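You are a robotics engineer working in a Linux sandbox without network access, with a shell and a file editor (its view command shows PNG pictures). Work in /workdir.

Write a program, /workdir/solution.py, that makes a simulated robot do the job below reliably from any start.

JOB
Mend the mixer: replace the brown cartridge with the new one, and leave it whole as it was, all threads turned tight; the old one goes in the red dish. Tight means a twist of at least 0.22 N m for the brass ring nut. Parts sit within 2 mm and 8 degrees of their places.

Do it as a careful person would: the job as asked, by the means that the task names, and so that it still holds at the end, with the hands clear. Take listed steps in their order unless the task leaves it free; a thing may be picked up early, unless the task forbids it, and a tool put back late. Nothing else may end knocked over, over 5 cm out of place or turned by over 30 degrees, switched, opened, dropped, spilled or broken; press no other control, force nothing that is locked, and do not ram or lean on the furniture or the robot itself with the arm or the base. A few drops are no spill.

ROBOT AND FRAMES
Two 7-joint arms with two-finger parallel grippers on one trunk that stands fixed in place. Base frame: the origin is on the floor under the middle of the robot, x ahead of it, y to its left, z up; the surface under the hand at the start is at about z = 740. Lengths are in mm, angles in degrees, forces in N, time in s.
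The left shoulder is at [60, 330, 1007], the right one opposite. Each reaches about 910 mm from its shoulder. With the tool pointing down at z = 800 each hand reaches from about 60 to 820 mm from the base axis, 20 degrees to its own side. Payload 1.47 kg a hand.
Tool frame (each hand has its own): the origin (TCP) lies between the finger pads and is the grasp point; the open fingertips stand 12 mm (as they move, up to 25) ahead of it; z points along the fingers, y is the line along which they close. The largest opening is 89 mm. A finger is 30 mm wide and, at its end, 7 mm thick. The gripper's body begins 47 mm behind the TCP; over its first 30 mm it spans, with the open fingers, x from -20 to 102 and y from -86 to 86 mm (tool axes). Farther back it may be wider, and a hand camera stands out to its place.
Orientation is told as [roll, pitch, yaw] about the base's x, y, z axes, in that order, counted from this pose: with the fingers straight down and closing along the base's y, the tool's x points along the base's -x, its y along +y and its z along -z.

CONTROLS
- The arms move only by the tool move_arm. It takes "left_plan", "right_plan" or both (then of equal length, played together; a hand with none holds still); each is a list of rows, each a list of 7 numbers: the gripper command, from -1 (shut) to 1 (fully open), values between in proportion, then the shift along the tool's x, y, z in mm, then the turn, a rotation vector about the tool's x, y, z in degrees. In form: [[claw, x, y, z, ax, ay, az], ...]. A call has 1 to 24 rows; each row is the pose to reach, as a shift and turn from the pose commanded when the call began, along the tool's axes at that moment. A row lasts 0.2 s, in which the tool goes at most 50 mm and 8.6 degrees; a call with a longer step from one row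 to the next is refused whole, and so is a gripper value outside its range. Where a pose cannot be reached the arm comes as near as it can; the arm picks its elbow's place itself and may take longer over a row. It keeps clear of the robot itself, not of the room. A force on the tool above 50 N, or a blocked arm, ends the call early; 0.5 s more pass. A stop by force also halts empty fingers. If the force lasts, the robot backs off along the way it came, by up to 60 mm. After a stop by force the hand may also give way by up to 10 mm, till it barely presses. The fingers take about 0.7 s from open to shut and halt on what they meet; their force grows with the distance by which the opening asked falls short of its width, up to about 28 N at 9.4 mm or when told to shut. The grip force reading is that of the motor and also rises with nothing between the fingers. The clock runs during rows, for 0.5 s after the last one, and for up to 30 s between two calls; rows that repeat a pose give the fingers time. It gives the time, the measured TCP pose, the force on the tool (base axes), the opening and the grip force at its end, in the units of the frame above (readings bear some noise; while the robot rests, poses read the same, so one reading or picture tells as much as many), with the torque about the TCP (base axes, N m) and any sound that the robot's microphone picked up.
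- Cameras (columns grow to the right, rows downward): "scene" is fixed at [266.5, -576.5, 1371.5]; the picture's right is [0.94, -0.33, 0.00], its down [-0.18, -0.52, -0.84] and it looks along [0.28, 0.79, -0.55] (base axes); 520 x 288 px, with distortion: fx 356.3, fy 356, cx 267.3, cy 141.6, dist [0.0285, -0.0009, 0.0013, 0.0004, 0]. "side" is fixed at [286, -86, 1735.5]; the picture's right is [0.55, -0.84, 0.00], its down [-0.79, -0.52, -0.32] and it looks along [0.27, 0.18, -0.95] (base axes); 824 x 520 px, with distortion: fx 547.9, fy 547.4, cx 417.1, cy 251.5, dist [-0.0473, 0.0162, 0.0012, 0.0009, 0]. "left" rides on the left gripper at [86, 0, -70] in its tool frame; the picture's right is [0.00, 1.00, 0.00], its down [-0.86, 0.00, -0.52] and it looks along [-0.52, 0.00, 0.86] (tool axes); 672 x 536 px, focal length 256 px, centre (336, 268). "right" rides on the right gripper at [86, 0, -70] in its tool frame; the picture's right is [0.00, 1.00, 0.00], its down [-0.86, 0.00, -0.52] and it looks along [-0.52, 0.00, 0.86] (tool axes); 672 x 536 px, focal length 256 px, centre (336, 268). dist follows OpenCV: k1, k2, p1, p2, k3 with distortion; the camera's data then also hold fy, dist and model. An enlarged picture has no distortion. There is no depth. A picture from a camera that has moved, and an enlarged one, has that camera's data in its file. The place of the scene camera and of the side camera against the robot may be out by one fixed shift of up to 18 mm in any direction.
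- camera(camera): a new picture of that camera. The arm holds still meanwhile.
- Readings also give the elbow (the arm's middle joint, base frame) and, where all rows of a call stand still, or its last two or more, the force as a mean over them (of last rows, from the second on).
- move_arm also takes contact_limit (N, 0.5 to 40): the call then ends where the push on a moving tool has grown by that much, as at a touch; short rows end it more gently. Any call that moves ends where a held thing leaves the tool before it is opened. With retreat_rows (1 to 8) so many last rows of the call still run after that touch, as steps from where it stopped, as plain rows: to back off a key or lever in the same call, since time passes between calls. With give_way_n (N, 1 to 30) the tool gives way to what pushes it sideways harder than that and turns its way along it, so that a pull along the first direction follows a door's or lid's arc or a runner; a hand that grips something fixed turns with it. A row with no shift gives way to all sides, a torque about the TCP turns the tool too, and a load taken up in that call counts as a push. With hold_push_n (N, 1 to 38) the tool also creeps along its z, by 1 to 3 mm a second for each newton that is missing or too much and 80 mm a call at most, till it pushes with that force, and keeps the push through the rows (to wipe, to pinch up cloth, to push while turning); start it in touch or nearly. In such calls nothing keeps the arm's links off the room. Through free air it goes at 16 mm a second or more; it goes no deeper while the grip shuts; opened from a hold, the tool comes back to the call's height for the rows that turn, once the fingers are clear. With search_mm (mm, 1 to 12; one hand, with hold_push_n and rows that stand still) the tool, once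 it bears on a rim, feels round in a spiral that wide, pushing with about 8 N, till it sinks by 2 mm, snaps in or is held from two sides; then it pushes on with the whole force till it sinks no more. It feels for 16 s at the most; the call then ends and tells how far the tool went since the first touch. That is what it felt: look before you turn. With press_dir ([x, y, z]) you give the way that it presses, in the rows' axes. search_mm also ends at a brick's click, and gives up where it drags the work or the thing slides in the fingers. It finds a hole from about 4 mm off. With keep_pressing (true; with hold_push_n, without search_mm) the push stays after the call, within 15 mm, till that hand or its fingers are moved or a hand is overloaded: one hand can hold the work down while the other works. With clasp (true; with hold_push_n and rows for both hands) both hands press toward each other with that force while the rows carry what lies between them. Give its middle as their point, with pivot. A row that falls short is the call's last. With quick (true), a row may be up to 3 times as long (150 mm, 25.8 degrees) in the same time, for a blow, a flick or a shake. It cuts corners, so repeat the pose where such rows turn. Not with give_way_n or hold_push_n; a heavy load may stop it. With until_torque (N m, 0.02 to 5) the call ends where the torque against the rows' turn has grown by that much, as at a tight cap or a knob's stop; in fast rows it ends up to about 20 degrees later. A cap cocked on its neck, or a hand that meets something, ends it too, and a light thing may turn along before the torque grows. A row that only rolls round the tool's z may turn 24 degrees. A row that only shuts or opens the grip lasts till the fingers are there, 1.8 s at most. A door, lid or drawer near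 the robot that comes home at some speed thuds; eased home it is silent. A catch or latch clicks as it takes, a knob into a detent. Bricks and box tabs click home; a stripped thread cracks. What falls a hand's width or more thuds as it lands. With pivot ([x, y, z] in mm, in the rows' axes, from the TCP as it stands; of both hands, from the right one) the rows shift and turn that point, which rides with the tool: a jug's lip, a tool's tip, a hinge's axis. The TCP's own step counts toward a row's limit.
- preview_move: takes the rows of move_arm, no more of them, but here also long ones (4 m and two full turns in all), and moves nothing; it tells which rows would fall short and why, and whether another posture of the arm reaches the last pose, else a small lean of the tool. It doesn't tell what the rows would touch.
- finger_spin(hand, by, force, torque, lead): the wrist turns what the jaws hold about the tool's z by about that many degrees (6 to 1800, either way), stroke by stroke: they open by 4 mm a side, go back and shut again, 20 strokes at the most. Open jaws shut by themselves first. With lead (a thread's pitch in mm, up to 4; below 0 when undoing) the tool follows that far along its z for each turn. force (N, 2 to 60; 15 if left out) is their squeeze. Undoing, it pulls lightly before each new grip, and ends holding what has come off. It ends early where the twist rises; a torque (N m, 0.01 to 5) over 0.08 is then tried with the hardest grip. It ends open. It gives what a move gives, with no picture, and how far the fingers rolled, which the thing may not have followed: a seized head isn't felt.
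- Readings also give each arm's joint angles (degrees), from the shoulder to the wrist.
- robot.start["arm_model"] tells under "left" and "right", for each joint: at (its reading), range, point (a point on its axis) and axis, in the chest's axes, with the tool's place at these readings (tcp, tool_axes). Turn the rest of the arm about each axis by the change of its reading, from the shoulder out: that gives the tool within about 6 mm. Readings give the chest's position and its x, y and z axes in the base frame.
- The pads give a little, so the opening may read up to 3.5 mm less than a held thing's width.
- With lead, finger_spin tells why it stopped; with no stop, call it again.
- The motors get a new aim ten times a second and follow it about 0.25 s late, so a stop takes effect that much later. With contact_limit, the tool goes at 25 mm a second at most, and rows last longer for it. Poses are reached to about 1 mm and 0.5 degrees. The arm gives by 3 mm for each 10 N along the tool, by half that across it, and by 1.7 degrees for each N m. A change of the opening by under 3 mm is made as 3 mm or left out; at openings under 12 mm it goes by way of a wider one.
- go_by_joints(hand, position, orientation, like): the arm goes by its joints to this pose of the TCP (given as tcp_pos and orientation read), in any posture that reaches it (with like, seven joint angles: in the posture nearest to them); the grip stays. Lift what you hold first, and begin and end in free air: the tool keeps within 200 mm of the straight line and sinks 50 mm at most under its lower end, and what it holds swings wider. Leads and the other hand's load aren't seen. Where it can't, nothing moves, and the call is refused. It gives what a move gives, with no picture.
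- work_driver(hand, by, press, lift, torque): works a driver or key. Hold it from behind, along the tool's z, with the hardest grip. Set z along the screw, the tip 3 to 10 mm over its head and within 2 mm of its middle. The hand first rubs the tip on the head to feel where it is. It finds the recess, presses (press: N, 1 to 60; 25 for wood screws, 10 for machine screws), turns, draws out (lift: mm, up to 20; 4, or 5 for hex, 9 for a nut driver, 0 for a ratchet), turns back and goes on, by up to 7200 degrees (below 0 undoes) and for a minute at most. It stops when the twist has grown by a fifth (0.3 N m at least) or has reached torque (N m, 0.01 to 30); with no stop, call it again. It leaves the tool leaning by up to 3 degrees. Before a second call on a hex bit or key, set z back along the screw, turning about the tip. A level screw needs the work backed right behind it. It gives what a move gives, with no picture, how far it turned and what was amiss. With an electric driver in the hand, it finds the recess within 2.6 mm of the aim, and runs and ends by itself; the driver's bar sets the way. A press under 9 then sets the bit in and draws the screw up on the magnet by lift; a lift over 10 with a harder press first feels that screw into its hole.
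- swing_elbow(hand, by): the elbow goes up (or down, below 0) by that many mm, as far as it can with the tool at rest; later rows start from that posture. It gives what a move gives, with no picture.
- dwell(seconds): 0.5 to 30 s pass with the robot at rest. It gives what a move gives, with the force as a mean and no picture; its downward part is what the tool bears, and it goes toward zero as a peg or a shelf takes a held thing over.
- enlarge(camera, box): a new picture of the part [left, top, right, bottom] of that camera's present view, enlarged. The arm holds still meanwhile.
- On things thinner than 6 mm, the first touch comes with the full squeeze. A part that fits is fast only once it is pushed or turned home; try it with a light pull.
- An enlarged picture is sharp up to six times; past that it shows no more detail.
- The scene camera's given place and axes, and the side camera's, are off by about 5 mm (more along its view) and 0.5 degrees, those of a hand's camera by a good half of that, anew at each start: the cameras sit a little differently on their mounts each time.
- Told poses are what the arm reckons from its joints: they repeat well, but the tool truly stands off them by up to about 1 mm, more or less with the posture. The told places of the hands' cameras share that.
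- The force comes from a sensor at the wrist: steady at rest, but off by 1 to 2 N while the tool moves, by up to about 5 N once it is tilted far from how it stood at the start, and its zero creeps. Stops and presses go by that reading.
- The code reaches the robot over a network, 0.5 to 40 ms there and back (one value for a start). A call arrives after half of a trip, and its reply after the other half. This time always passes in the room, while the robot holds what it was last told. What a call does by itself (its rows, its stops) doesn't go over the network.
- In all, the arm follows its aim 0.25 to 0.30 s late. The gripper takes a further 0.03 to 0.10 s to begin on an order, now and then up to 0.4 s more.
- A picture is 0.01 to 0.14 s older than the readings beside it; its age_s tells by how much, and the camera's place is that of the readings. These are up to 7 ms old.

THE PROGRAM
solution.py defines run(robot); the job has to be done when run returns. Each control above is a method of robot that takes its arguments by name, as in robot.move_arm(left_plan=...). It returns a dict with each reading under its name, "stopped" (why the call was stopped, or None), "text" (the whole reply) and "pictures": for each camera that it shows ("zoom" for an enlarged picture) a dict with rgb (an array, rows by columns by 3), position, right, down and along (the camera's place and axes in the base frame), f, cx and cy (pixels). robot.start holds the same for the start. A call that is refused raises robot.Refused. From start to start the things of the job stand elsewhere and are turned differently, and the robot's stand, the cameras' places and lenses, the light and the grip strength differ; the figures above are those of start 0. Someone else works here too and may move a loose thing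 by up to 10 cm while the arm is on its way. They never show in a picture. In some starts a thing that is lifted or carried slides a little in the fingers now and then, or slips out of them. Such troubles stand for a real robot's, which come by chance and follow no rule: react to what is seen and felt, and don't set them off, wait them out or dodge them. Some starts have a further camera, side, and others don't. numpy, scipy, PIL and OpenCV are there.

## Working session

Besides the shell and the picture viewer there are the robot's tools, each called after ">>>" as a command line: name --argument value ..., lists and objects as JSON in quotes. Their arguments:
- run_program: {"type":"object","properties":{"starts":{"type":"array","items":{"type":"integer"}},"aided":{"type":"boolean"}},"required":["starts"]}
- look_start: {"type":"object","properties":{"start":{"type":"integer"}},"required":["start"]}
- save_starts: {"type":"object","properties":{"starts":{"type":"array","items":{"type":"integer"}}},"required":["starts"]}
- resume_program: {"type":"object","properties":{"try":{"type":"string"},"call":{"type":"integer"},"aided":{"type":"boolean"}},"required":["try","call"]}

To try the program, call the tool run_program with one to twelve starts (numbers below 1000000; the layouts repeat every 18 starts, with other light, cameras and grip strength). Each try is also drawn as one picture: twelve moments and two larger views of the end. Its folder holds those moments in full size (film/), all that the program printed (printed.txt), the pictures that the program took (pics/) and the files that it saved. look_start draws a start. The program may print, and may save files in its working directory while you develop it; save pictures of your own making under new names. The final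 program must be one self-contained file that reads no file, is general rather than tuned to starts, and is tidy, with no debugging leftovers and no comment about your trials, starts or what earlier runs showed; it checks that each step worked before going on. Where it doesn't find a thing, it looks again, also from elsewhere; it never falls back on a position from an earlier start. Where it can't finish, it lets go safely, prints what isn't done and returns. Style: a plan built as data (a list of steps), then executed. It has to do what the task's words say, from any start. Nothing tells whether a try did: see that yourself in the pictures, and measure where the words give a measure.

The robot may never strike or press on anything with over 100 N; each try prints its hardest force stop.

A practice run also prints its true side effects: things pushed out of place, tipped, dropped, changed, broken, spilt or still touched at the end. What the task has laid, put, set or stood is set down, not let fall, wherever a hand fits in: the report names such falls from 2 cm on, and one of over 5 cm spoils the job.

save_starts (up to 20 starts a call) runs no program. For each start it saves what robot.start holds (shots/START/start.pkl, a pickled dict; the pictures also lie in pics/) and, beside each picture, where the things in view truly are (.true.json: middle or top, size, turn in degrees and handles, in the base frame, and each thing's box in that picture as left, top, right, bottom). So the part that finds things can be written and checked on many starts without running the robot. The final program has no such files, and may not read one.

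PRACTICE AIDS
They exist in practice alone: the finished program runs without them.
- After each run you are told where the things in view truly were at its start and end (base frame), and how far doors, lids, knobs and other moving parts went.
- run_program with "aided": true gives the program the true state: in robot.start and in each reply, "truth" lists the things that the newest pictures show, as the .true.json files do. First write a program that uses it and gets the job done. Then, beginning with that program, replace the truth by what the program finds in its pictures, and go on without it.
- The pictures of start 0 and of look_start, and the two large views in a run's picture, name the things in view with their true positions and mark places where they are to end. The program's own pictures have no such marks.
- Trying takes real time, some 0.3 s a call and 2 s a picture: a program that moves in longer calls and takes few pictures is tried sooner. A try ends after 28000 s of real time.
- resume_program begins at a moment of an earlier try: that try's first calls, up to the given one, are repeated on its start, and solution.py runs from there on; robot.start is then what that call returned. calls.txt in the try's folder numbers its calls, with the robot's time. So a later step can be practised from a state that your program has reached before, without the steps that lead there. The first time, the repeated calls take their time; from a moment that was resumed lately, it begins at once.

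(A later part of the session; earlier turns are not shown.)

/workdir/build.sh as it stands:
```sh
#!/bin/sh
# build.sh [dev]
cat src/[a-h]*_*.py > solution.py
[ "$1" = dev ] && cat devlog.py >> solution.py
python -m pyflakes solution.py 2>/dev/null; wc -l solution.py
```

View /workdir/v/a.png

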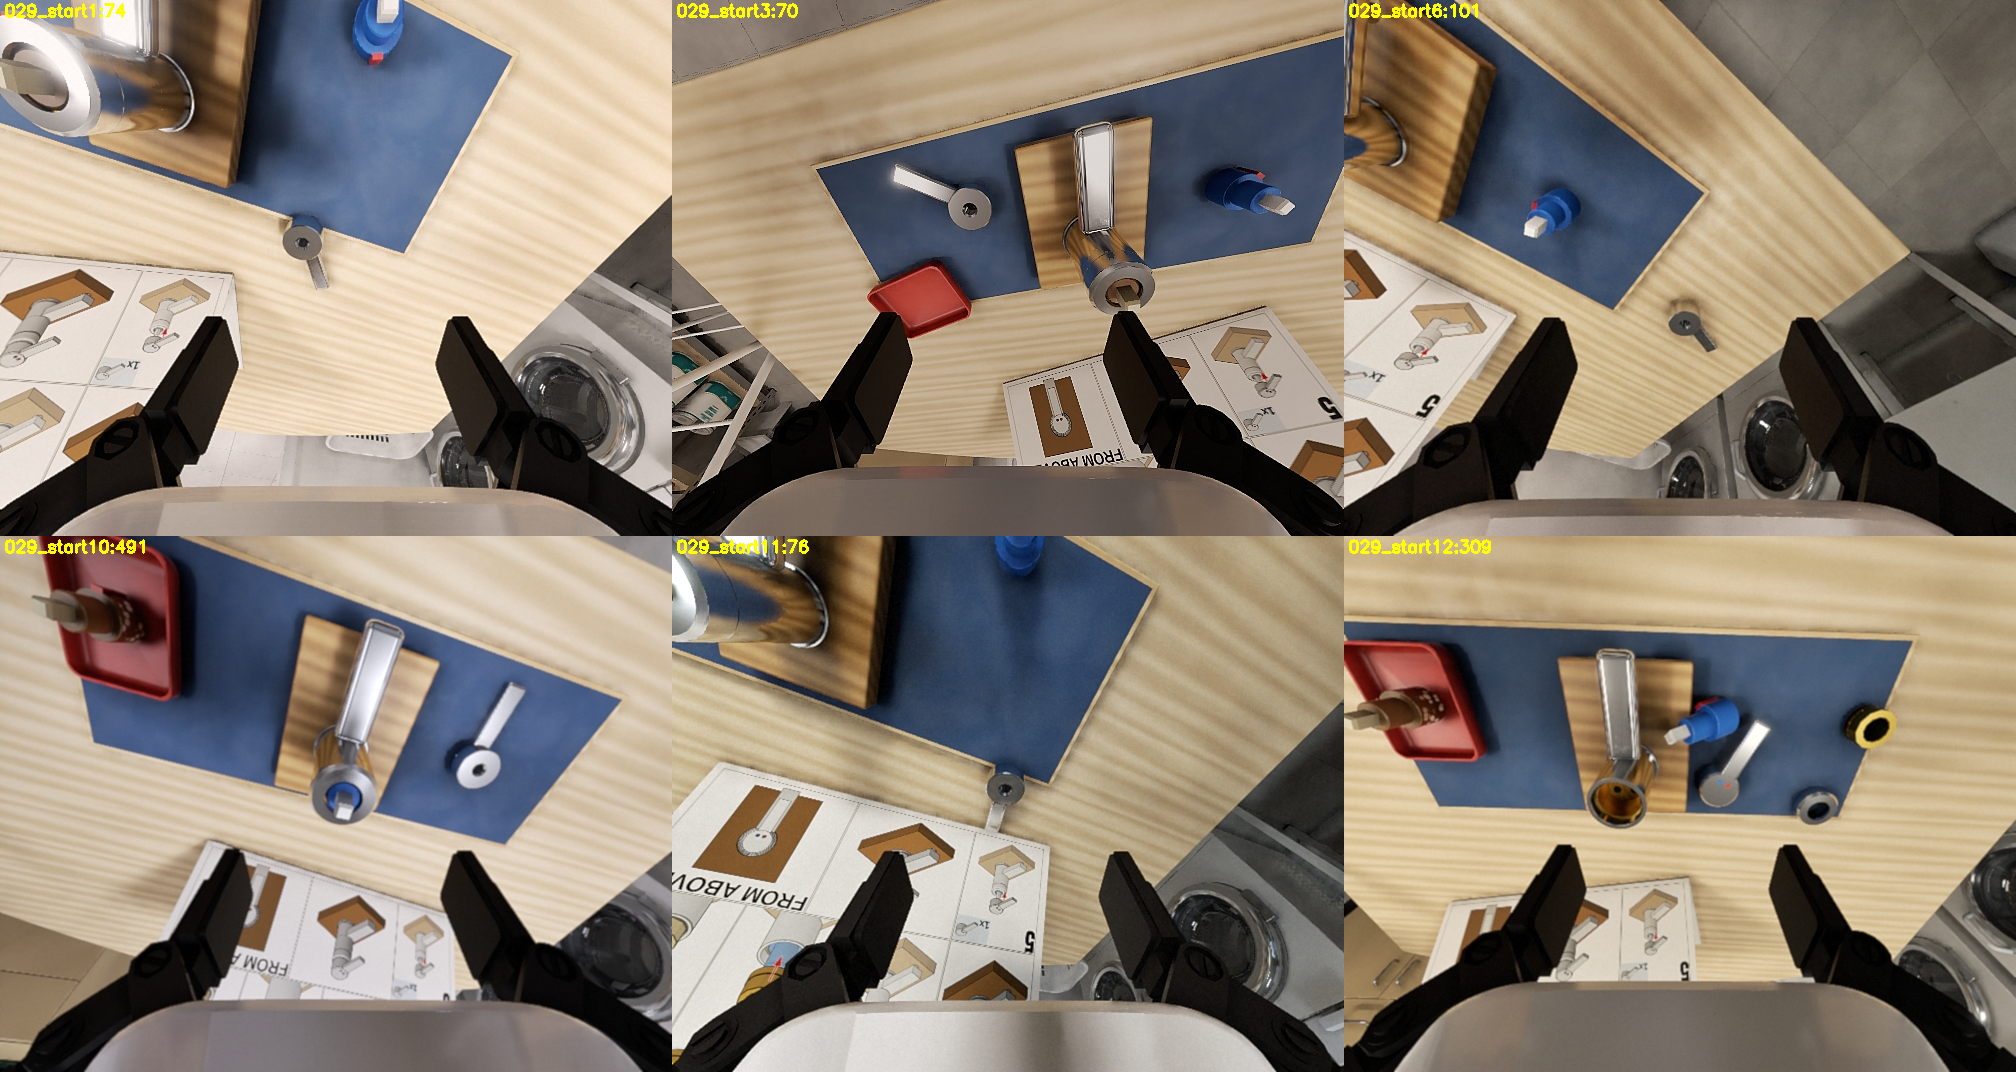

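```bash
cd /workdir; cp -r src src_029; awk 'length>120' src/*; ./build.sh; grep -c "_slip_play\|_note" solution.py; tail -15 solution.py
```

```text
1858 solution.py
0
    Step('snap the lever on', Job.snap_on, ('lever',)),
    Step('see that the old cartridge is in the dish', Job.discard, ('old',)),
]
LAST_STEP = Step('take the hands away', Job.withdraw, tries=3)


def run(robot):
    job = Job(robot)
    for number, step in enumerate(PLAN):
        if job.carry_out(step):
            print('Not done: ' + '; '.join(step.words for step in PLAN[number:]) + '.')
            break
    else:
        print('The mixer is mended and the old cartridge is in the dish.')
    job.carry_out(LAST_STEP)
```

>>> run_program --starts '[84,85,86,87,88,89,90,91,92,93,94,95]'

```text
start 84: the program ran to its end; ended at 684 s after 383 calls; force stops 0; side effects: none; picture: runs/030_start84/film.png
truly, at the start (base frame, mm): new cartridge middle [690.0, -114.0, 787.0], turned -99.0 degrees; chrome dome cover middle [627.0, -10.0, 867.0], turned -90.0 degrees; chrome mixer lever middle [596.0, -10.0, 891.0], turned -90.0 degrees; red dish top [575.0, -222.0, 753.0], turned -90.0 degrees; mixer tap body middle [603.0, -10.0, 803.0], turned -90.0 degrees; red dish middle [575.0, -222.0, 760.0], turned -90.0 degrees; blue work board middle [605.0, -10.0, 744.0], turned -90.0 degrees
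truly, at the end (base frame, mm): new cartridge middle [627.0, -10.0, 857.0], turned -89.0 degrees; chrome dome cover middle [628.0, -10.0, 867.0], turned -90.0 degrees; chrome mixer lever middle [597.0, -11.0, 891.0], turned -89.0 degrees; brown cartridge middle [576.0, -220.0, 791.0], turned -91.0 degrees; red dish top [575.0, -222.0, 753.0], turned -90.0 degrees; red dish middle [575.0, -222.0, 760.0], turned -90.0 degrees
The mixer is mended and the old cartridge is in the dish.

start 85: the program ran to its end; ended at 595 s after 345 calls; force stops 0; side effects: none; picture: runs/030_start85/film.png
truly, at the start (base frame, mm): new cartridge middle [696.0, -62.0, 787.0], turned -100.0 degrees; chrome dome cover middle [627.0, 90.0, 867.0], turned -90.0 degrees; chrome mixer lever middle [596.0, 90.0, 891.0], turned -90.0 degrees; red dish top [575.0, -122.0, 753.0], turned -90.0 degrees; red dish middle [575.0, -122.0, 760.0], turned -90.0 degrees; mixer tap body middle [603.0, 90.0, 803.0], turned -90.0 degrees; blue work board middle [605.0, 90.0, 744.0], turned -90.0 degrees
truly, at the end (base frame, mm): new cartridge middle [626.0, 89.0, 857.0], turned -90.0 degrees; chrome dome cover middle [628.0, 90.0, 867.0], turned -90.0 degrees; chrome mixer lever middle [597.0, 90.0, 891.0], turned -90.0 degrees; brown cartridge middle [569.0, -122.0, 791.0], turned -89.0 degrees; red dish top [575.0, -122.0, 753.0], turned -90.0 degrees
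The mixer is mended and the old cartridge is in the dish.

start 86: the program ran to its end; ended at 705 s after 410 calls; force stops 0; side effects: none; picture: runs/030_start86/film.png
truly, at the start (base frame, mm): new cartridge middle [755.0, -84.0, 778.0], turned 111.0 degrees; chrome dome cover middle [627.0, 90.0, 867.0], turned -90.0 degrees; chrome mixer lever middle [596.0, 90.0, 891.0], turned -90.0 degrees; red dish top [575.0, -122.0, 753.0], turned -90.0 degrees; mixer tap body middle [603.0, 90.0, 803.0], turned -90.0 degrees; blue work board middle [605.0, 90.0, 744.0], turned -90.0 degrees; red dish middle [575.0, -122.0, 760.0], turned -90.0 degrees
truly, at the end (base frame, mm): new cartridge middle [627.0, 90.0, 857.0], turned -90.0 degrees; chrome dome cover middle [628.0, 90.0, 867.0], turned -91.0 degrees; chrome mixer lever middle [596.0, 89.0, 891.0], turned -89.0 degrees; brown cartridge middle [575.0, -122.0, 791.0], turned -89.0 degrees; red dish top [575.0, -122.0, 753.0], turned -90.0 degrees
stand the new cartridge ready: the new cartridge cannot be brought into a good position
put the old cartridge in the dish: the old cartridge slipped out of the fingers
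The mixer is mended and the old cartridge is in the dish.

start 87: the program ran to its end; ended at 595 s after 343 calls; force stops 0; side effects: none; picture: runs/030_start87/film.png
truly, at the start (base frame, mm): new cartridge middle [645.0, 21.0, 787.0], turned -166.0 degrees; chrome dome cover middle [677.0, 140.0, 867.0], turned -90.0 degrees; chrome mixer lever middle [646.0, 140.0, 891.0], turned -90.0 degrees; red dish top [701.0, -72.0, 753.0], turned 103.0 degrees
truly, at the end (base frame, mm): new cartridge middle [676.0, 140.0, 857.0], turned -91.0 degrees; chrome dome cover middle [678.0, 140.0, 867.0], turned -91.0 degrees; chrome mixer lever middle [647.0, 140.0, 891.0], turned -90.0 degrees; brown cartridge middle [702.0, -71.0, 791.0], turned -77.0 degrees; red dish top [701.0, -72.0, 753.0], turned 103.0 degrees
The mixer is mended and the old cartridge is in the dish.

start 88: the program ran to its end; ended at 571 s after 325 calls; force stops 0; side effects: none; picture: runs/030_start88/film.png
truly, at the start (base frame, mm): new cartridge middle [570.0, 21.0, 787.0], turned 104.0 degrees; chrome dome cover middle [577.0, 140.0, 867.0], turned -90.0 degrees; chrome mixer lever middle [546.0, 140.0, 891.0], turned -90.0 degrees; red dish top [525.0, -72.0, 753.0], turned -90.0 degrees; mixer tap body middle [553.0, 140.0, 803.0], turned -90.0 degrees; red dish middle [525.0, -72.0, 760.0], turned -90.0 degrees; blue work board middle [555.0, 140.0, 744.0], turned -90.0 degrees
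truly, at the end (base frame, mm): new cartridge middle [577.0, 140.0, 857.0], turned -93.0 degrees; chrome dome cover middle [578.0, 140.0, 867.0], turned -90.0 degrees; chrome mixer lever middle [546.0, 141.0, 891.0], turned -92.0 degrees; brown cartridge middle [524.0, -74.0, 791.0], turned -86.0 degrees; red dish top [525.0, -72.0, 753.0], turned -90.0 degrees; yellow duster middle [570.0, -607.0, 979.0], its own corners [[563.0, -507.0, 892.0], [556.0, -701.0, 898.0], [587.0, -696.0, 898.0], [572.0, -507.0, 905.0]], 8% lying open; mixer tap body middle [554.0, 140.0, 803.0], turned -90.0 degrees
pull off the lever: the lever slipped out of the fingers
The mixer is mended and the old cartridge is in the dish.

start 89: the program ran to its end; ended at 698 s after 400 calls; force stops 0; side effects: none; picture: runs/030_start89/film.png
truly, at the start (base frame, mm): new cartridge middle [806.0, 39.0, 758.0], turned -109.0 degrees; chrome dome cover middle [677.0, 140.0, 867.0], turned -90.0 degrees; chrome mixer lever middle [646.0, 140.0, 891.0], turned -90.0 degrees; red dish top [625.0, -72.0, 753.0], turned -90.0 degrees; mixer tap body middle [653.0, 140.0, 803.0], turned -90.0 degrees; blue work board middle [655.0, 140.0, 744.0], turned -90.0 degrees; red dish middle [625.0, -72.0, 760.0], turned -90.0 degrees
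truly, at the end (base frame, mm): new cartridge middle [676.0, 140.0, 857.0], turned -90.0 degrees; chrome dome cover middle [678.0, 140.0, 867.0], turned -90.0 degrees; chrome mixer lever middle [647.0, 140.0, 891.0], turned -90.0 degrees; brown cartridge middle [625.0, -74.0, 791.0], turned -110.0 degrees; red dish top [625.0, -72.0, 753.0], turned -90.0 degrees
screw the ring nut tight: the ring nut slipped out of the fingers
The mixer is mended and the old cartridge is in the dish.

start 90: the program ran to its end; ended at 626 s after 365 calls; force stops 0; side effects: none; picture: runs/030_start90/film.png
truly, at the start (base frame, mm): new cartridge middle [554.0, -15.0, 787.0], turned -21.0 degrees; chrome dome cover middle [577.0, 90.0, 867.0], turned -90.0 degrees; chrome mixer lever middle [546.0, 90.0, 891.0], turned -90.0 degrees; red dish top [525.0, -122.0, 753.0], turned -90.0 degrees; red dish middle [525.0, -122.0, 760.0], turned -90.0 degrees; mixer tap body middle [553.0, 90.0, 803.0], turned -90.0 degrees; blue work board middle [555.0, 90.0, 744.0], turned -90.0 degrees
truly, at the end (base frame, mm): new cartridge middle [577.0, 90.0, 857.0], turned -89.0 degrees; chrome dome cover middle [578.0, 90.0, 867.0], turned -107.0 degrees; chrome mixer lever middle [547.0, 88.0, 891.0], turned -87.0 degrees; brown cartridge middle [521.0, -124.0, 791.0], turned -91.0 degrees; red dish top [525.0, -122.0, 753.0], turned -90.0 degrees; yellow duster middle [570.0, -657.0, 979.0], its own corners [[563.0, -556.0, 892.0], [557.0, -750.0, 898.0], [588.0, -746.0, 898.0], [572.0, -557.0, 905.0]], 8% lying open; red dish middle [525.0, -122.0, 760.0], turned -90.0 degrees
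pull off the dome: the dome slipped out of the fingers
unscrew the ring nut: the ring nut slipped out of the fingers
The mixer is mended and the old cartridge is in the dish.

start 91: the program ran to its end; ended at 650 s after 374 calls; force stops 0; side effects: none; picture: runs/030_start91/film.png
truly, at the start (base frame, mm): new cartridge middle [746.0, -116.0, 787.0], turned 120.0 degrees; chrome dome cover middle [677.0, 40.0, 867.0], turned -90.0 degrees; chrome mixer lever middle [646.0, 40.0, 891.0], turned -90.0 degrees; red dish top [625.0, -172.0, 753.0], turned -90.0 degrees; red dish middle [625.0, -172.0, 760.0], turned -90.0 degrees; mixer tap body middle [653.0, 40.0, 803.0], turned -90.0 degrees; blue work board middle [655.0, 40.0, 744.0], turned -90.0 degrees
truly, at the end (base frame, mm): new cartridge middle [676.0, 40.0, 857.0], turned -91.0 degrees; chrome dome cover middle [678.0, 40.0, 867.0], turned -90.0 degrees; chrome mixer lever middle [646.0, 40.0, 891.0], turned -91.0 degrees; brown cartridge middle [623.0, -171.0, 791.0], turned -110.0 degrees; red dish top [625.0, -172.0, 753.0], turned -90.0 degrees
The mixer is mended and the old cartridge is in the dish.

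start 92: the program ran to its end; ended at 561 s after 327 calls; force stops 0; side effects: none; picture: runs/030_start92/film.png
truly, at the start (base frame, mm): new cartridge middle [639.0, -74.0, 787.0], turned 47.0 degrees; chrome dome cover middle [577.0, 90.0, 867.0], turned -90.0 degrees; chrome mixer lever middle [546.0, 90.0, 891.0], turned -90.0 degrees; red dish top [525.0, -122.0, 753.0], turned -90.0 degrees; mixer tap body middle [553.0, 90.0, 803.0], turned -90.0 degrees; red dish middle [525.0, -122.0, 760.0], turned -90.0 degrees; blue work board middle [555.0, 90.0, 744.0], turned -90.0 degrees
truly, at the end (base frame, mm): new cartridge middle [577.0, 90.0, 857.0], turned -89.0 degrees; chrome dome cover middle [578.0, 90.0, 867.0], turned -90.0 degrees; chrome mixer lever middle [546.0, 88.0, 891.0], turned -87.0 degrees; brown cartridge middle [519.0, -122.0, 791.0], turned -89.0 degrees; red dish top [525.0, -122.0, 753.0], turned -90.0 degrees; yellow duster middle [570.0, -657.0, 979.0], its own corners [[563.0, -557.0, 892.0], [556.0, -751.0, 898.0], [587.0, -746.0, 898.0], [572.0, -557.0, 905.0]], 8% lying open; red dish middle [525.0, -122.0, 760.0], turned -90.0 degrees
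The mixer is mended and the old cartridge is in the dish.

start 93: the program ran to its end; ended at 667 s after 374 calls; force stops 0; side effects: none; picture: runs/030_start93/film.png
truly, at the start (base frame, mm): new cartridge middle [649.0, -108.0, 787.0], turned -125.0 degrees; chrome dome cover middle [577.0, -10.0, 867.0], turned -90.0 degrees; chrome mixer lever middle [546.0, -10.0, 891.0], turned -90.0 degrees; red dish top [632.0, -226.0, 753.0], turned 13.0 degrees; mixer tap body middle [553.0, -10.0, 803.0], turned -90.0 degrees; red dish middle [632.0, -226.0, 760.0], turned 13.0 degrees; blue work board middle [555.0, -10.0, 744.0], turned -90.0 degrees
truly, at the end (base frame, mm): new cartridge middle [576.0, -10.0, 857.0], turned -89.0 degrees; chrome dome cover middle [578.0, -10.0, 867.0], turned -90.0 degrees; chrome mixer lever middle [546.0, -11.0, 891.0], turned -88.0 degrees; brown cartridge middle [633.0, -225.0, 791.0], turned -37.0 degrees; red dish top [632.0, -226.0, 753.0], turned 13.0 degrees
The mixer is mended and the old cartridge is in the dish.

start 94: the program ran to its end; ended at 658 s after 379 calls; force stops 0; side effects: none; picture: runs/030_start94/film.png
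truly, at the start (base frame, mm): new cartridge middle [822.0, 1.0, 757.0], turned 89.0 degrees; chrome dome cover middle [677.0, 140.0, 867.0], turned -90.0 degrees; chrome mixer lever middle [646.0, 140.0, 891.0], turned -90.0 degrees; red dish top [714.0, -78.0, 753.0], turned 81.0 degrees; mixer tap body middle [653.0, 140.0, 803.0], turned -90.0 degrees
truly, at the end (base frame, mm): new cartridge middle [676.0, 140.0, 857.0], turned -93.0 degrees; chrome dome cover middle [678.0, 140.0, 867.0], turned -90.0 degrees; chrome mixer lever middle [646.0, 142.0, 891.0], turned -94.0 degrees; brown cartridge middle [714.0, -76.0, 791.0], turned -58.0 degrees; red dish top [714.0, -78.0, 753.0], turned 81.0 degrees
The mixer is mended and the old cartridge is in the dish.

start 95: the program ran to its end; ended at 545 s after 320 calls; force stops 0; side effects: none; picture: runs/030_start95/film.png
truly, at the start (base frame, mm): new cartridge middle [568.0, -109.0, 787.0], turned 139.0 degrees; chrome dome cover middle [527.0, 40.0, 867.0], turned -90.0 degrees; chrome mixer lever middle [496.0, 40.0, 891.0], turned -90.0 degrees; red dish top [475.0, -172.0, 753.0], turned -90.0 degrees; red dish middle [475.0, -172.0, 760.0], turned -90.0 degrees; mixer tap body middle [503.0, 40.0, 803.0], turned -90.0 degrees; blue work board middle [505.0, 40.0, 744.0], turned -90.0 degrees
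truly, at the end (base frame, mm): new cartridge middle [526.0, 40.0, 857.0], turned -90.0 degrees; chrome dome cover middle [527.0, 40.0, 867.0], turned -91.0 degrees; chrome mixer lever middle [496.0, 40.0, 891.0], turned -90.0 degrees; brown cartridge middle [472.0, -174.0, 791.0], turned -90.0 degrees; red dish top [475.0, -172.0, 753.0], turned -90.0 degrees; red dish middle [475.0, -172.0, 760.0], turned -90.0 degrees; yellow duster middle [520.0, -707.0, 979.0], its own corners [[513.0, -607.0, 892.0], [506.0, -801.0, 898.0], [537.0, -796.0, 898.0], [522.0, -607.0, 905.0]], 8% lying open
The mixer is mended and the old cartridge is in the dish.
```

```bash
cd /workdir; cp solution.py solution_030.py; sed -n 25,110p runs/030_start86/calls.txt | cut -c1-170
```

```text
25 66.5 s move_arm
26 66.5 s camera
27 67.1 s enlarge
28 73.5 s move_arm
29 79.7 s move_arm
30 80.6 s move_arm
31 80.6 s enlarge
32 84.2 s move_arm
33 84.2 s enlarge
34 85.4 s move_arm
35 88.0 s move_arm
36 88.0 s enlarge
37 89.4 s move_arm
38 92.4 s move_arm
39 92.4 s enlarge
40 95.8 s move_arm
41 95.8 s enlarge
42 98.9 s move_arm
43 98.9 s enlarge
44 100.3 s move_arm
45 103.3 s move_arm
46 103.3 s enlarge
47 106.7 s move_arm
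48 106.8 s enlarge
49 109.7 s move_arm
50 109.7 s enlarge
51 111.1 s move_arm
52 114.3 s move_arm
53 114.3 s enlarge
54 118.1 s move_arm
55 118.1 s enlarge
56 119.4 s move_arm
57 121.9 s move_arm
58 121.9 s enlarge
59 123.3 s move_arm
60 126.3 s move_arm
61 126.3 s enlarge
62 129.3 s move_arm
63 129.3 s enlarge
64 132.2 s move_arm
65 132.2 s enlarge
66 133.4 s move_arm
67 134.2 s move_arm
68 134.9 s move_arm
69 136.3 s move_arm
70 138.6 s move_arm
71 138.6 s enlarge
72 146.4 s move_arm
73 147.2 s move_arm
74 147.2 s enlarge
75 149.4 s move_arm
76 153.1 s move_arm
77 154.2 s move_arm
78 155.5 s move_arm
79 155.5 s enlarge
80 162.5 s move_arm
81 164.3 s move_arm
82 169.3 s move_arm
83 169.3 s camera
84 169.5 s enlarge
85 171.9 s move_arm
86 172.8 s move_arm
87 174.7 s move_arm
88 175.5 s move_arm
89 176.2 s move_arm
90 177.0 s move_arm
91 178.3 s move_arm
92 180.5 s move_arm
93 180.5 s enlarge
94 185.4 s move_arm
95 185.4 s enlarge
96 187.6 s move_arm
97 191.6 s move_arm
98 192.8 s move_arm
99 193.7 s move_arm
100 193.7 s enlarge
101 198.3 s move_arm
102 198.3 s camera
103 198.5 s enlarge
104 203.4 s move_arm
105 207.4 s move_arm
106 210.1 s move_arm
107 210.8 s move_arm
108 212.2 s move_arm
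109 215.5 s move_arm
110 215.5 s enlarge
```

View /workdir/runs/030_start86/film.png

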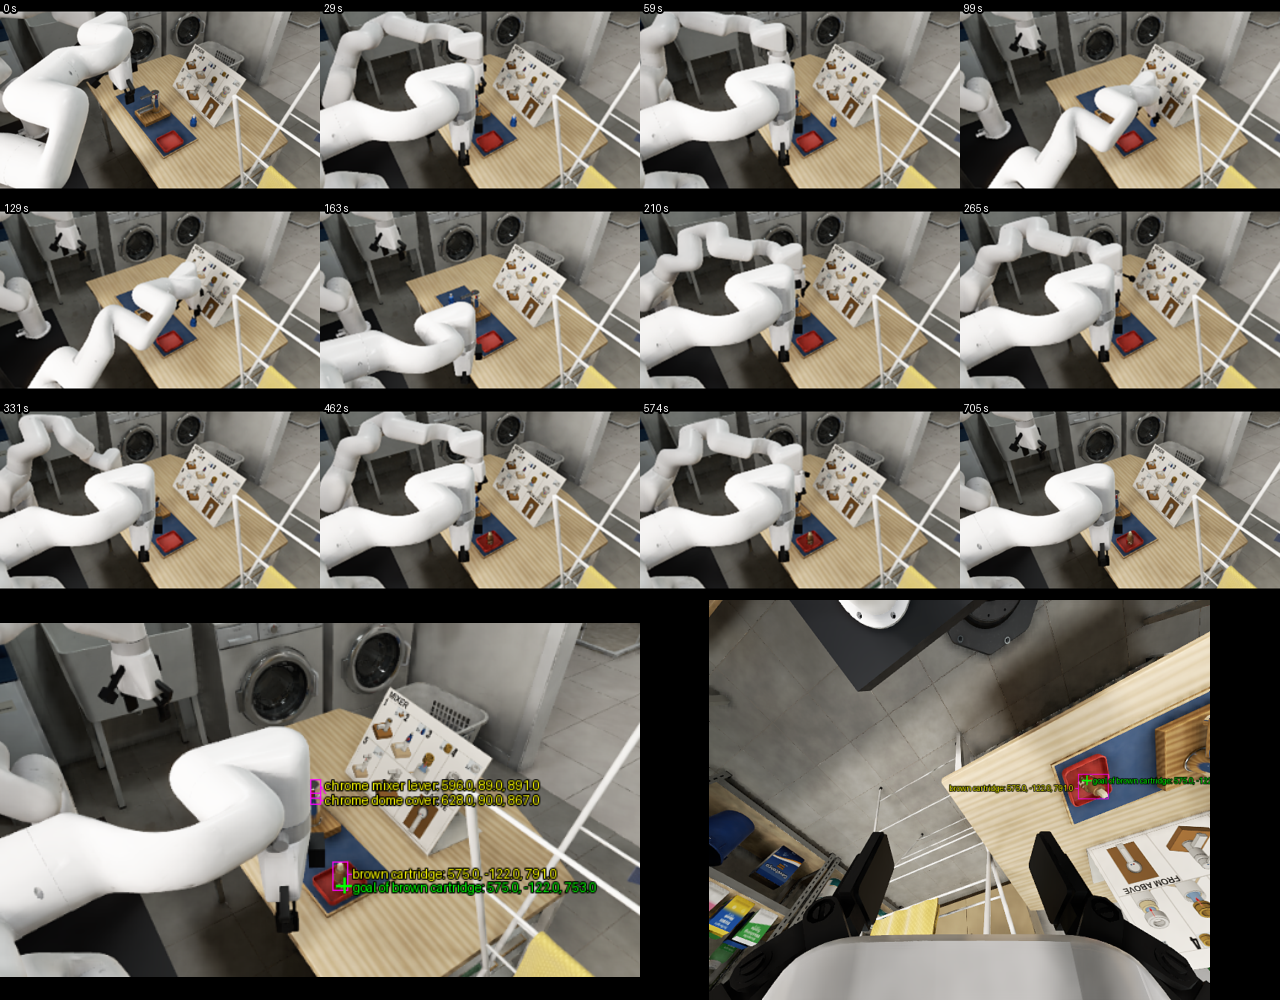

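```bash
cd /workdir; awk '$1>=205 && $1<=420' runs/029_start8/trace.txt | cut -c1-190 | head -150
```

```text
 205  358.3     lift(left, ring nut, 52.20)
 206  361.7       touch(left, T[527.2, 190.3, 941.1, -60.0, 0.0, 0.0], 7, 4) -> False at T[527.3, 190.7, 940.7, -60.3, 0.1, -0.3] w 38.5 F [0.2, 0.2, -0.4] tw 0.00 poppop
 207  361.7       find_in_hand(P[527.5, 190.3, 909.5, -59.8, 0.4]) -> (0.81, P[528.0, 189.3, 908.3, -61.4, 1.1])
 207  361.7       look_in_hand(left) -> True hold T[-1.2, -0.4, 32.4, 1.1, 0.7, 0.6]
 207  361.7     = lift -> True
 207  361.7   = pick -> True
 207  361.7   put(left)
 207  361.7     parking(ring nut) -> list288
 208  364.1     DROP ring nut at P[574.0, 439.8, 928.7, -60.0, 0.0]
 209  367.1     HEARD thud
 210  368.4     grip(left, 0) -> None at T[573.4, 440.9, 902.4, -59.0, 0.5, 0.4] w 0.0 F [0.2, 0.2, 0.2] tw 0.00 poppop
 211  369.8     grip(left, 38.60) -> None at T[573.4, 440.9, 902.4, -59.0, 0.5, 0.5] w 38.7 F [0.2, 0.2, 0.1] tw 0.00 poppop
 211  369.8     !! travel: Trouble('the ring nut slipped out of the fingers')
 211  369.8   !! put: Trouble('the ring nut slipped out of the fingers')
 211  369.8   locate(ring nut)
 211  369.8     inspect_tap()
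 213  380.0       travel(left, T[527.2, 190.3, 940.0, 8.4, 0.0, 0.0], 89.00) -> None at T[527.2, 190.2, 938.7, 8.4, 0.2, 0.2] w 88.4 F [0.1, 0.2, 0.2] tw 0.00 poppop
 214  380.0       find_flat(BLOCK, P[527.2, 190.3, 857.0, 179.8, 0.0], 12, 6) -> (0.91, P[527.0, 189.8, 857.0, 179.8, 0.0])
 215  380.0       find_on_tap(ring nut, P[527.0, 189.8, 857.0, 179.8, 0.0]) -> (0.42, P[524.1, 188.9, 847.4, -170.2, 0.0])
 216  382.2       travel(left, T[527.0, 189.8, 940.0, 8.3, 0.0, 0.0], 89.00) -> None at T[527.2, 189.0, 938.8, 8.4, 0.2, 0.2] w 88.4 F [0.2, 0.1, 0.3] tw 0.00 poppop
 217  382.2       find_flat(BLOCK, P[527.0, 189.8, 857.0, 179.8, 0.0], 12, 6) -> (0.91, P[527.2, 189.6, 857.0, 179.7, 0.0])
 218  382.2       find_on_tap(ring nut, P[527.2, 189.6, 857.0, 179.7, 0.0]) -> (0.40, P[524.1, 188.8, 848.1, -165.7, 0.0])
 219  386.4       travel(left, T[527.2, 189.6, 940.0, 98.3, 0.0, 0.0], 89.00) -> None at T[527.7, 188.9, 938.9, 98.5, -0.2, 0.0] w 88.4 F [0.2, 0.2, 0.2] tw 0.00 poppop
 220  386.4       find_flat(BLOCK, P[527.2, 189.6, 857.0, 179.7, 0.0], 12, 6) -> (0.93, P[527.8, 190.4, 857.0, 179.9, 0.0])
 221  386.4       find_on_tap(ring nut, P[527.8, 190.4, 857.0, 179.9, 0.0]) -> (0.41, P[528.5, 183.9, 849.8, 171.6, 0.0])
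 222  390.9       travel(left, T[527.8, 190.4, 940.0, -171.6, 0.0, 0.0], 89.00) -> None at T[527.5, 189.9, 938.8, -171.8, -0.2, -0.5] w 88.4 F [0.3, 0.0, 0.4] tw 0.00 poppop
 223  390.9       find_flat(BLOCK, P[527.8, 190.4, 857.0, 179.9, 0.0], 12, 6) -> (0.91, P[526.6, 190.9, 857.0, 179.8, 0.0])
 224  390.9       find_on_tap(ring nut, P[526.6, 190.9, 857.0, 179.8, 0.0]) -> (0.38, P[534.8, 190.4, 851.0, -175.1, 0.0])
 224  390.9     !! inspect_tap: Trouble('the ring nut is not seen in its place on the tap')
 225  397.3     travel(left, T[574.3, 439.9, 959.0, 42.1, 0.0, 0.0], 89.00) -> None at T[574.6, 439.0, 958.5, 42.0, 0.0, 0.3] w 88.4 F [0.4, 0.0, 0.0] tw 0.00 poppop
 226  397.3     candidates(ring nut, 0, [574.3, 439.9, 769.0]) -> list4
 227  397.3     find_part(ring nut, P[576.3, 453.9, 740.0, 179.8, 0.0]) -> (0.82, P[577.2, 455.1, 740.2, 177.1, 0.0])
 227  397.3 carry_out(put the old cartridge in the dish)
 227  397.3   locate(old cartridge)
 227  397.3   locate(old cartridge)
 227  397.3   choose(old cartridge, list324) -> Move(5 left hold P[0.0, 0.0, 66.4, 15.0, 180.0] -> P[473.6, -23.1, 753.0, 179.8, 0.0])
 227  397.3   pick(old cartridge, Move(5 left hold P[0.0, 0.0, 66.4, 15.0, 180.0] -> P[473.6, -23.1, 753.0, 179.8, 0.0]))
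 227  397.3     inspect_tap()
 228  402.1       travel(left, T[526.6, 190.9, 940.0, 8.4, 0.0, 0.0], 89.00) -> None at T[526.8, 190.2, 939.6, 8.4, -0.1, 0.3] w 88.4 F [0.1, 0.2, 0.4] tw 0.00 poppop
 229  402.1       find_flat(BLOCK, P[526.6, 190.9, 857.0, 179.8, 0.0], 12, 6) -> (0.91, P[527.1, 189.6, 857.0, 179.7, 0.0])
 230  402.1       find_on_tap(old cartridge, P[527.1, 189.6, 857.0, 179.7, 0.0]) -> (0.62, P[527.4, 190.4, 819.0, 179.8, 0.0])
 230  402.1     = inspect_tap -> 
 231  404.8     travel(left, T[527.4, 190.4, 940.4, 14.8, 0.0, -0.0], 46.00) -> None at T[527.7, 190.0, 939.7, 14.8, -0.2, 0.3] w 45.5 F [0.1, 0.1, 0.3] tw 0.00 poppop
 231  404.8     settle(left, T[527.4, 190.4, 940.4, 14.8, 0.0, -0.0], 1.20) -> None at T[527.7, 190.0, 939.7, 14.8, -0.2, 0.3] w 45.5 F [0.1, 0.1, 0.3] tw 0.00 poppop
 232  407.8     touch(left, T[527.4, 190.4, 885.4, 14.8, 0.0, -0.0], 5, 5) -> False at T[527.4, 190.2, 884.6, 14.7, -0.1, 0.3] w 45.5 F [0.2, 0.2, 0.2] tw 0.00 poppop
 233  408.5     settle(left, T[527.4, 190.4, 885.4, 14.8, 0.0, -0.0]) -> None at T[527.2, 190.3, 885.5, 14.8, 0.1, -0.1] w 45.5 F [0.1, 0.2, 0.2] tw 0.00 poppop
 234  409.9     grip(left, 0) -> None at T[527.3, 190.3, 885.5, 14.8, 0.1, -0.2] w 23.5 F [0.2, 0.2, 0.3] tw 0.00 poppop
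 234  409.9     lift(left, old cartridge, 53.00)
 235  413.3       touch(left, T[527.4, 190.4, 938.4, 14.8, 0.0, -0.0], 9, 4) -> False at T[528.1, 190.0, 938.5, 14.8, 0.1, -0.2] w 23.5 F [0.0, 0.0, -0.4] tw -0.01 poppop
 236  413.3       find_in_hand(P[528.2, 190.1, 872.0, 179.8, 0.0]) -> (0.74, P[528.3, 190.0, 871.9, 179.5, 0.2])
 236  413.3       look_in_hand(left) -> True hold P[0.1, 0.0, 66.6, 15.3, 179.7]
 236  413.3     = lift -> True
 236  413.3   = pick -> True
 236  413.3   put(left)
 237  418.5     travel(left, T[473.6, -23.1, 854.6, 15.1, 0.3, -0.2]) -> None at T[473.5, -23.3, 855.3, 15.3, 0.3, -0.3] w 23.5 F [0.0, 0.1, -0.3] tw 0.00 poppop
 238  418.5     find_in_hand(P[473.5, -23.4, 788.7, 180.0, 0.1]) -> (0.77, P[473.8, -23.3, 788.5, 179.5, 0.1])
 238  418.5     look_in_hand(left) -> True hold P[0.2, 0.1, 66.8, 15.8, 179.6]
 239  418.5     find_flat(DISH, P[476.7, -21.0, 749.0, 179.9, 0.0], 48, 90) -> (0.77, P[474.9, -20.7, 749.0, 180.0, 0.0])
 239  418.5     find_dish(P[500.3, 189.4, 749.0, -179.7, 0.0]) -> (0.77, P[474.9, -20.7, 749.0, 180.0, 0.0])
 241  425.3     touch(left, T[474.7, -20.7, 808.8, 15.8, 0.4, -0.2], 3, 2.50) -> True at T[474.8, -21.7, 819.5, 15.8, 0.3, -0.3] w 23.5 F [0.4, 0.1, 0.3] tw 0.00 poppop
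 241  425.3     lower(left, T[474.7, -20.7, 819.8, 15.8, 0.4, -0.2], 4) -> -0.26 at T[474.8, -21.7, 819.5, 15.8, 0.3, -0.3] w 23.5 F [0.4, 0.1, 0.3] tw 0.00 poppop
 241  425.3     release(left, P[474.9, -20.7, 753.0, 180.0, 0.0])
 242  426.5       grip(left, 46.00) -> None at T[474.8, -21.7, 819.5, 15.8, 0.3, -0.3] w 45.5 F [0.1, 0.1, 0.3] tw 0.00 poppop
 244  427.8     find_part(old cartridge, P[474.9, -20.7, 753.0, 180.0, 0.0]) -> (0.78, P[474.7, -21.7, 752.9, -179.6, 0.0])
 244  427.8   = put -> True
 244  427.8   locate(old cartridge)
 245  430.8   travel(left, T[474.9, -20.7, 959.0, -10.2, 0.0, 0.0], 89.00) -> None at T[475.3, -19.7, 959.0, -10.3, 0.2, -0.1] w 88.9 F [0.0, 0.3, 0.3] tw 0.01 poppop
 246  430.8   find_flat(DISH, P[475.8, -22.7, 749.0, 179.7, 0.0], 48, 90) -> (0.82, P[473.3, -20.7, 749.0, 179.9, 0.0])
 246  430.8   find_flat(DISH, P[594.0, 283.1, 749.0, 163.8, 0.0], 48, 90) -> (0.19, P[582.4, 322.0, 749.0, -111.0, 0.0])
 246  430.8   find_dish(P[500.3, 189.4, 749.0, -179.7, 0.0]) -> (0.82, P[473.3, -20.7, 749.0, 179.9, 0.0])
 247  430.8   find_part(old cartridge, P[474.7, -21.7, 752.9, -179.6, 0.0]) -> (0.72, P[475.1, -22.0, 753.0, -178.9, 0.0])
 247  430.8 carry_out(set the new cartridge in)
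 247  430.8   locate(new cartridge)
 247  430.8   inspect_tap()
 248  435.5     travel(left, T[527.4, 190.4, 940.0, 8.4, 0.0, 0.0], 89.00) -> None at T[527.4, 191.2, 939.6, 8.3, 0.1, -0.3] w 88.9 F [-0.1, 0.0, 0.4] tw -0.01 poppop
 249  435.5     find_flat(BLOCK, P[527.4, 190.4, 857.0, 179.7, 0.0], 12, 6) -> (0.91, P[527.1, 189.6, 857.0, 179.7, 0.0])
 250  435.5     find_on_tap(None, P[527.1, 189.6, 857.0, 179.7, 0.0]) -> (0.90, P[526.7, 190.2, 856.9, 179.7, 0.0])
 250  435.5   = inspect_tap -> 
 250  435.5   locate(new cartridge)
 250  435.5   choose(new cartridge, list1) -> Move(20 left hold P[0.0, -0.0, 66.4, 45.0, 180.0] -> P[526.7, 190.2, 819.0, 179.7, 0.0])
 250  435.5   pick(new cartridge, Move(20 left hold P[0.0, -0.0, 66.4, 45.0, 180.0] -> P[526.7, 190.2, 819.0, 179.7, 0.0]))
 252  443.1     travel(left, T[527.4, 338.9, 864.4, 164.5, 0.0, 0.0], 46.00) -> None at T[526.7, 340.0, 863.9, 164.7, -0.1, 0.3] w 45.5 F [0.0, 0.6, 0.1] tw 0.00 poppop
 253  443.1     find_part(new cartridge, P[527.4, 338.9, 749.0, -60.5, 0.0]) -> (0.78, P[527.6, 339.2, 749.0, -59.3, 0.0])
 255  445.3     settle(left, T[527.6, 339.2, 864.4, 165.7, 0.0, 0.0], 1.20) -> None at T[528.0, 339.8, 863.9, 165.6, -0.1, -0.2] w 45.5 F [0.2, 0.2, 0.2] tw 0.01 poppop
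 256  447.9     touch(left, T[527.6, 339.2, 815.4, 165.7, 0.0, 0.0], 5, 5) -> False at T[528.4, 340.0, 814.2, 165.6, -0.2, -0.2] w 45.5 F [0.2, 0.3, 0.3] tw 0.01 poppop
 257  447.9     find_part(new cartridge, P[527.6, 339.2, 749.0, -59.3, 0.0]) -> (0.77, P[527.7, 339.2, 748.9, -59.6, 0.0])
 260  450.7     settle(left, T[527.7, 339.2, 815.3, 165.4, 0.0, 0.0]) -> None at T[527.2, 339.5, 815.0, 165.8, -0.3, 0.0] w 45.5 F [0.1, 0.2, 0.4] tw 0.01 poppop
 261  452.1     grip(left, 0) -> None at T[527.3, 339.6, 815.2, 165.8, -0.3, 0.0] w 24.0 F [0.0, 0.3, 0.7] tw 0.00 poppop
 261  452.1     lift(left, new cartridge, 35.00)
 262  454.4       touch(left, T[527.7, 339.2, 850.3, 165.4, 0.0, 0.0], 9, 4) -> False at T[528.3, 339.7, 851.3, 165.8, -0.2, 0.0] w 24.0 F [0.2, 0.3, -0.4] tw 0.00 poppop
 263  454.4       find_in_hand(P[528.9, 339.2, 785.0, -59.6, 0.1]) -> (0.71, P[528.1, 339.3, 785.0, -59.8, 0.5])
 263  454.4       look_in_hand(left) -> True hold P[-0.2, -0.2, 66.3, 45.6, 179.6]
 263  454.4     = lift -> True
 263  454.4   = pick -> True
 263  454.4   insert(left)
 265  462.1     travel(left, T[526.9, 190.4, 938.3, 45.3, 0.1, -0.4]) -> None at T[527.3, 191.0, 938.4, 45.3, 0.2, -0.2] w 24.0 F [0.1, 0.3, -0.1] tw 0.00 poppop
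 266  462.1     find_in_hand(P[526.9, 190.8, 872.1, 179.7, 0.2]) -> (0.75, P[526.8, 190.8, 872.1, 179.8, 0.2])
 266  462.1     look_in_hand(left) -> True hold P[-0.2, -0.2, 66.3, 45.5, 179.6]
 267  462.1     find_flat(BLOCK, P[526.7, 190.2, 857.0, 179.7, 0.0], 100, 15) -> (0.92, P[527.3, 189.6, 857.0, 179.8, 0.0])
 267  462.1     settle(left, T[526.9, 190.4, 938.3, 45.2, 0.0, -0.4], 1.20) -> None at T[527.3, 191.0, 938.4, 45.3, 0.2, -0.2] w 24.0 F [0.1, 0.3, -0.1] tw 0.00 poppop
 268  465.8     touch(left, T[526.9, 190.4, 917.3, 45.2, 0.0, -0.4], 5, 4) -> False at T[527.9, 190.6, 917.4, 45.3, 0.2, -0.2] w 24.0 F [0.3, 0.3, -0.2] tw 0.00 poppop
 271  468.1     settle(left, T[526.9, 190.4, 917.3, 45.2, 0.0, -0.4], 0.50) -> None at T[526.5, 190.2, 917.3, 45.3, -0.2, -0.7] w 24.0 F [1.5, 0.9, -0.1] tw -0.01 poppop
 272  469.6     touch(left, T[526.9, 190.4, 874.3, 45.2, 0.0, -0.4], 3, 2.50) -> True at T[526.8, 190.2, 911.5, 45.3, -0.1, -0.7] w 24.0 F [0.7, 0.7, 0.1] tw 0.00 poppop
 273  472.1     touch(left, T[526.8, 190.2, 874.3, 45.3, -0.1, -0.7], 3, 2.50) -> True at T[526.7, 190.8, 892.6, 45.2, -0.1, -0.6] w 24.0 F [1.1, 0.8, -0.8] tw -0.01 poppop
 274  473.8     touch(left, T[526.7, 190.8, 874.3, 45.2, -0.1, -0.6], 3, 2.50) -> True at T[526.5, 190.9, 885.2, 45.2, -0.1, -0.6] w 24.0 F [0.7, 0.8, 0.7] tw 0.00 poppop
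 274  473.8     lower(left, T[526.9, 190.4, 885.3, 45.2, 0.0, -0.4], 2.20) -> -0.12 at T[526.5, 190.9, 885.2, 45.2, -0.1, -0.6] w 24.0 F [0.7, 0.8, 0.7] tw 0.00 poppop
 274  473.8     release(left, P[526.7, 190.2, 819.0, 179.7, 0.0])
 275  475.0       grip(left, 46.00) -> None at T[526.3, 190.7, 885.0, 45.2, -0.1, -0.6] w 45.5 F [0.2, 0.3, 0.3] tw 0.01 poppop
 276  476.2   inspect_tap()
 277  478.4     travel(left, T[526.7, 190.2, 940.0, 8.3, 0.0, 0.0], 89.00) -> None at T[526.3, 190.0, 939.8, 8.4, -0.2, -0.1] w 88.9 F [-0.1, 0.3, 0.3] tw 0.01 poppop
 278  478.4     find_flat(BLOCK, P[526.7, 190.2, 857.0, 179.7, 0.0], 12, 6) -> (0.91, P[527.0, 189.7, 857.0, 179.7, 0.0])
 279  478.4     find_on_tap(new cartridge, P[527.0, 189.7, 857.0, 179.7, 0.0]) -> (0.73, P[526.4, 190.2, 819.0, -177.2, 0.0])
 279  478.4   = inspect_tap -> 
 279  478.4 carry_out(screw the ring nut tight)
 279  478.4   locate(ring nut)
 279  478.4   inspect_tap()
 280  480.3     travel(left, T[526.4, 190.2, 940.0, 8.3, 0.0, 0.0], 89.00) -> None at T[526.3, 189.9, 939.8, 8.5, -0.2, -0.1] w 88.9 F [0.0, 0.3, 0.3] tw 0.01 poppop
 281  480.3     find_flat(BLOCK, P[526.4, 190.2, 857.0, 179.7, 0.0], 12, 6) -> (0.90, P[527.0, 189.6, 857.0, 179.7, 0.0])
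 282  480.3     find_on_tap(new cartridge, P[527.0, 189.6, 857.0, 179.7, 0.0]) -> (0.73, P[526.4, 190.1, 819.0, -177.1, 0.0])
 282  480.3   = inspect_tap -> 
 282  480.3   locate(ring nut)
 282  480.3   choose(ring nut, list1) -> None
 282  480.3   parking(ring nut) -> list288
 282  480.3   choose(ring nut, list288) -> Move(74 left hold T[0.0, -13.0, 31.2, -90.0, 32.0, 0.0] -> P[549.5, 339.7, 748.9, 180.0, 0.0])
 282  480.3   pick(ring nut, Move(74 left hold T[0.0, -13.0, 31.2, -90.0, 32.0, 0.0] -> P[549.5, 339.7, 748.9, 180.0, 0.0]))
 283  486.7     travel(left, T[577.9, 468.0, 801.4, 87.1, 32.0, -0.0], 60.60) -> None at T[576.9, 467.9, 801.2, 87.2, 32.1, 0.2] w 60.7 F [-0.3, 0.8, 0.3] tw 0.05 poppop
 284  486.7     find_part(ring nut, P[577.2, 455.1, 740.2, 177.1, 0.0]) -> (0.52, P[575.4, 453.3, 740.2, -177.7, 0.0])
 284  486.7     find_part(ring nut, P[577.2, 455.1, 763.2, -2.9, 180.0]) -> (0.65, P[574.6, 454.0, 763.2, -2.9, 180.0])
 284  486.7   = pick -> False
 284  486.7   locate(ring nut)
 284  486.7   locate(ring nut)
 284  486.7   choose(ring nut, list1) -> None
 284  486.7   parking(ring nut) -> list288
 284  486.7   choose(ring nut, list288) -> None
 284  486.7   turning_places(ring nut, 1) -> list192
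 284  486.7   choose(ring nut, list192) -> None
 284  486.7   turning_places(ring nut, 2) -> list192
 284  486.7   choose(ring nut, list192) -> None
 284  486.7   shove(ring nut)
 286  501.6     travel(left, T[554.5, 454.0, 793.8, -90.0, 0.0, 0.0], 89.00) -> None at T[553.5, 454.0, 794.2, -90.1, -0.2, -0.2] w 88.9 F [0.1, 0.2, 0.5] tw 0.01 poppop
 287  501.6     find_part(ring nut, P[574.6, 454.0, 763.2, -2.9, 180.0]) -> (0.53, P[577.0, 443.4, 763.2, -2.9, 180.0])
 287  501.6     find_part(ring nut, P[574.6, 454.0, 740.2, 177.1, 0.0]) -> (0.43, P[578.4, 444.7, 740.2, 177.5, 0.0])
 287  501.6   locate(ring nut)
 287  501.6   choose(ring nut, list1) -> None
 287  501.6   parking(ring nut) -> list288
 287  501.6   choose(ring nut, list288) -> None
 287  501.6   turning_places(ring nut, 1) -> list192
 287  501.6   choose(ring nut, list192) -> None
 287  501.6   turning_places(ring nut, 2) -> list192
 287  501.6   choose(ring nut, list192) -> None
```

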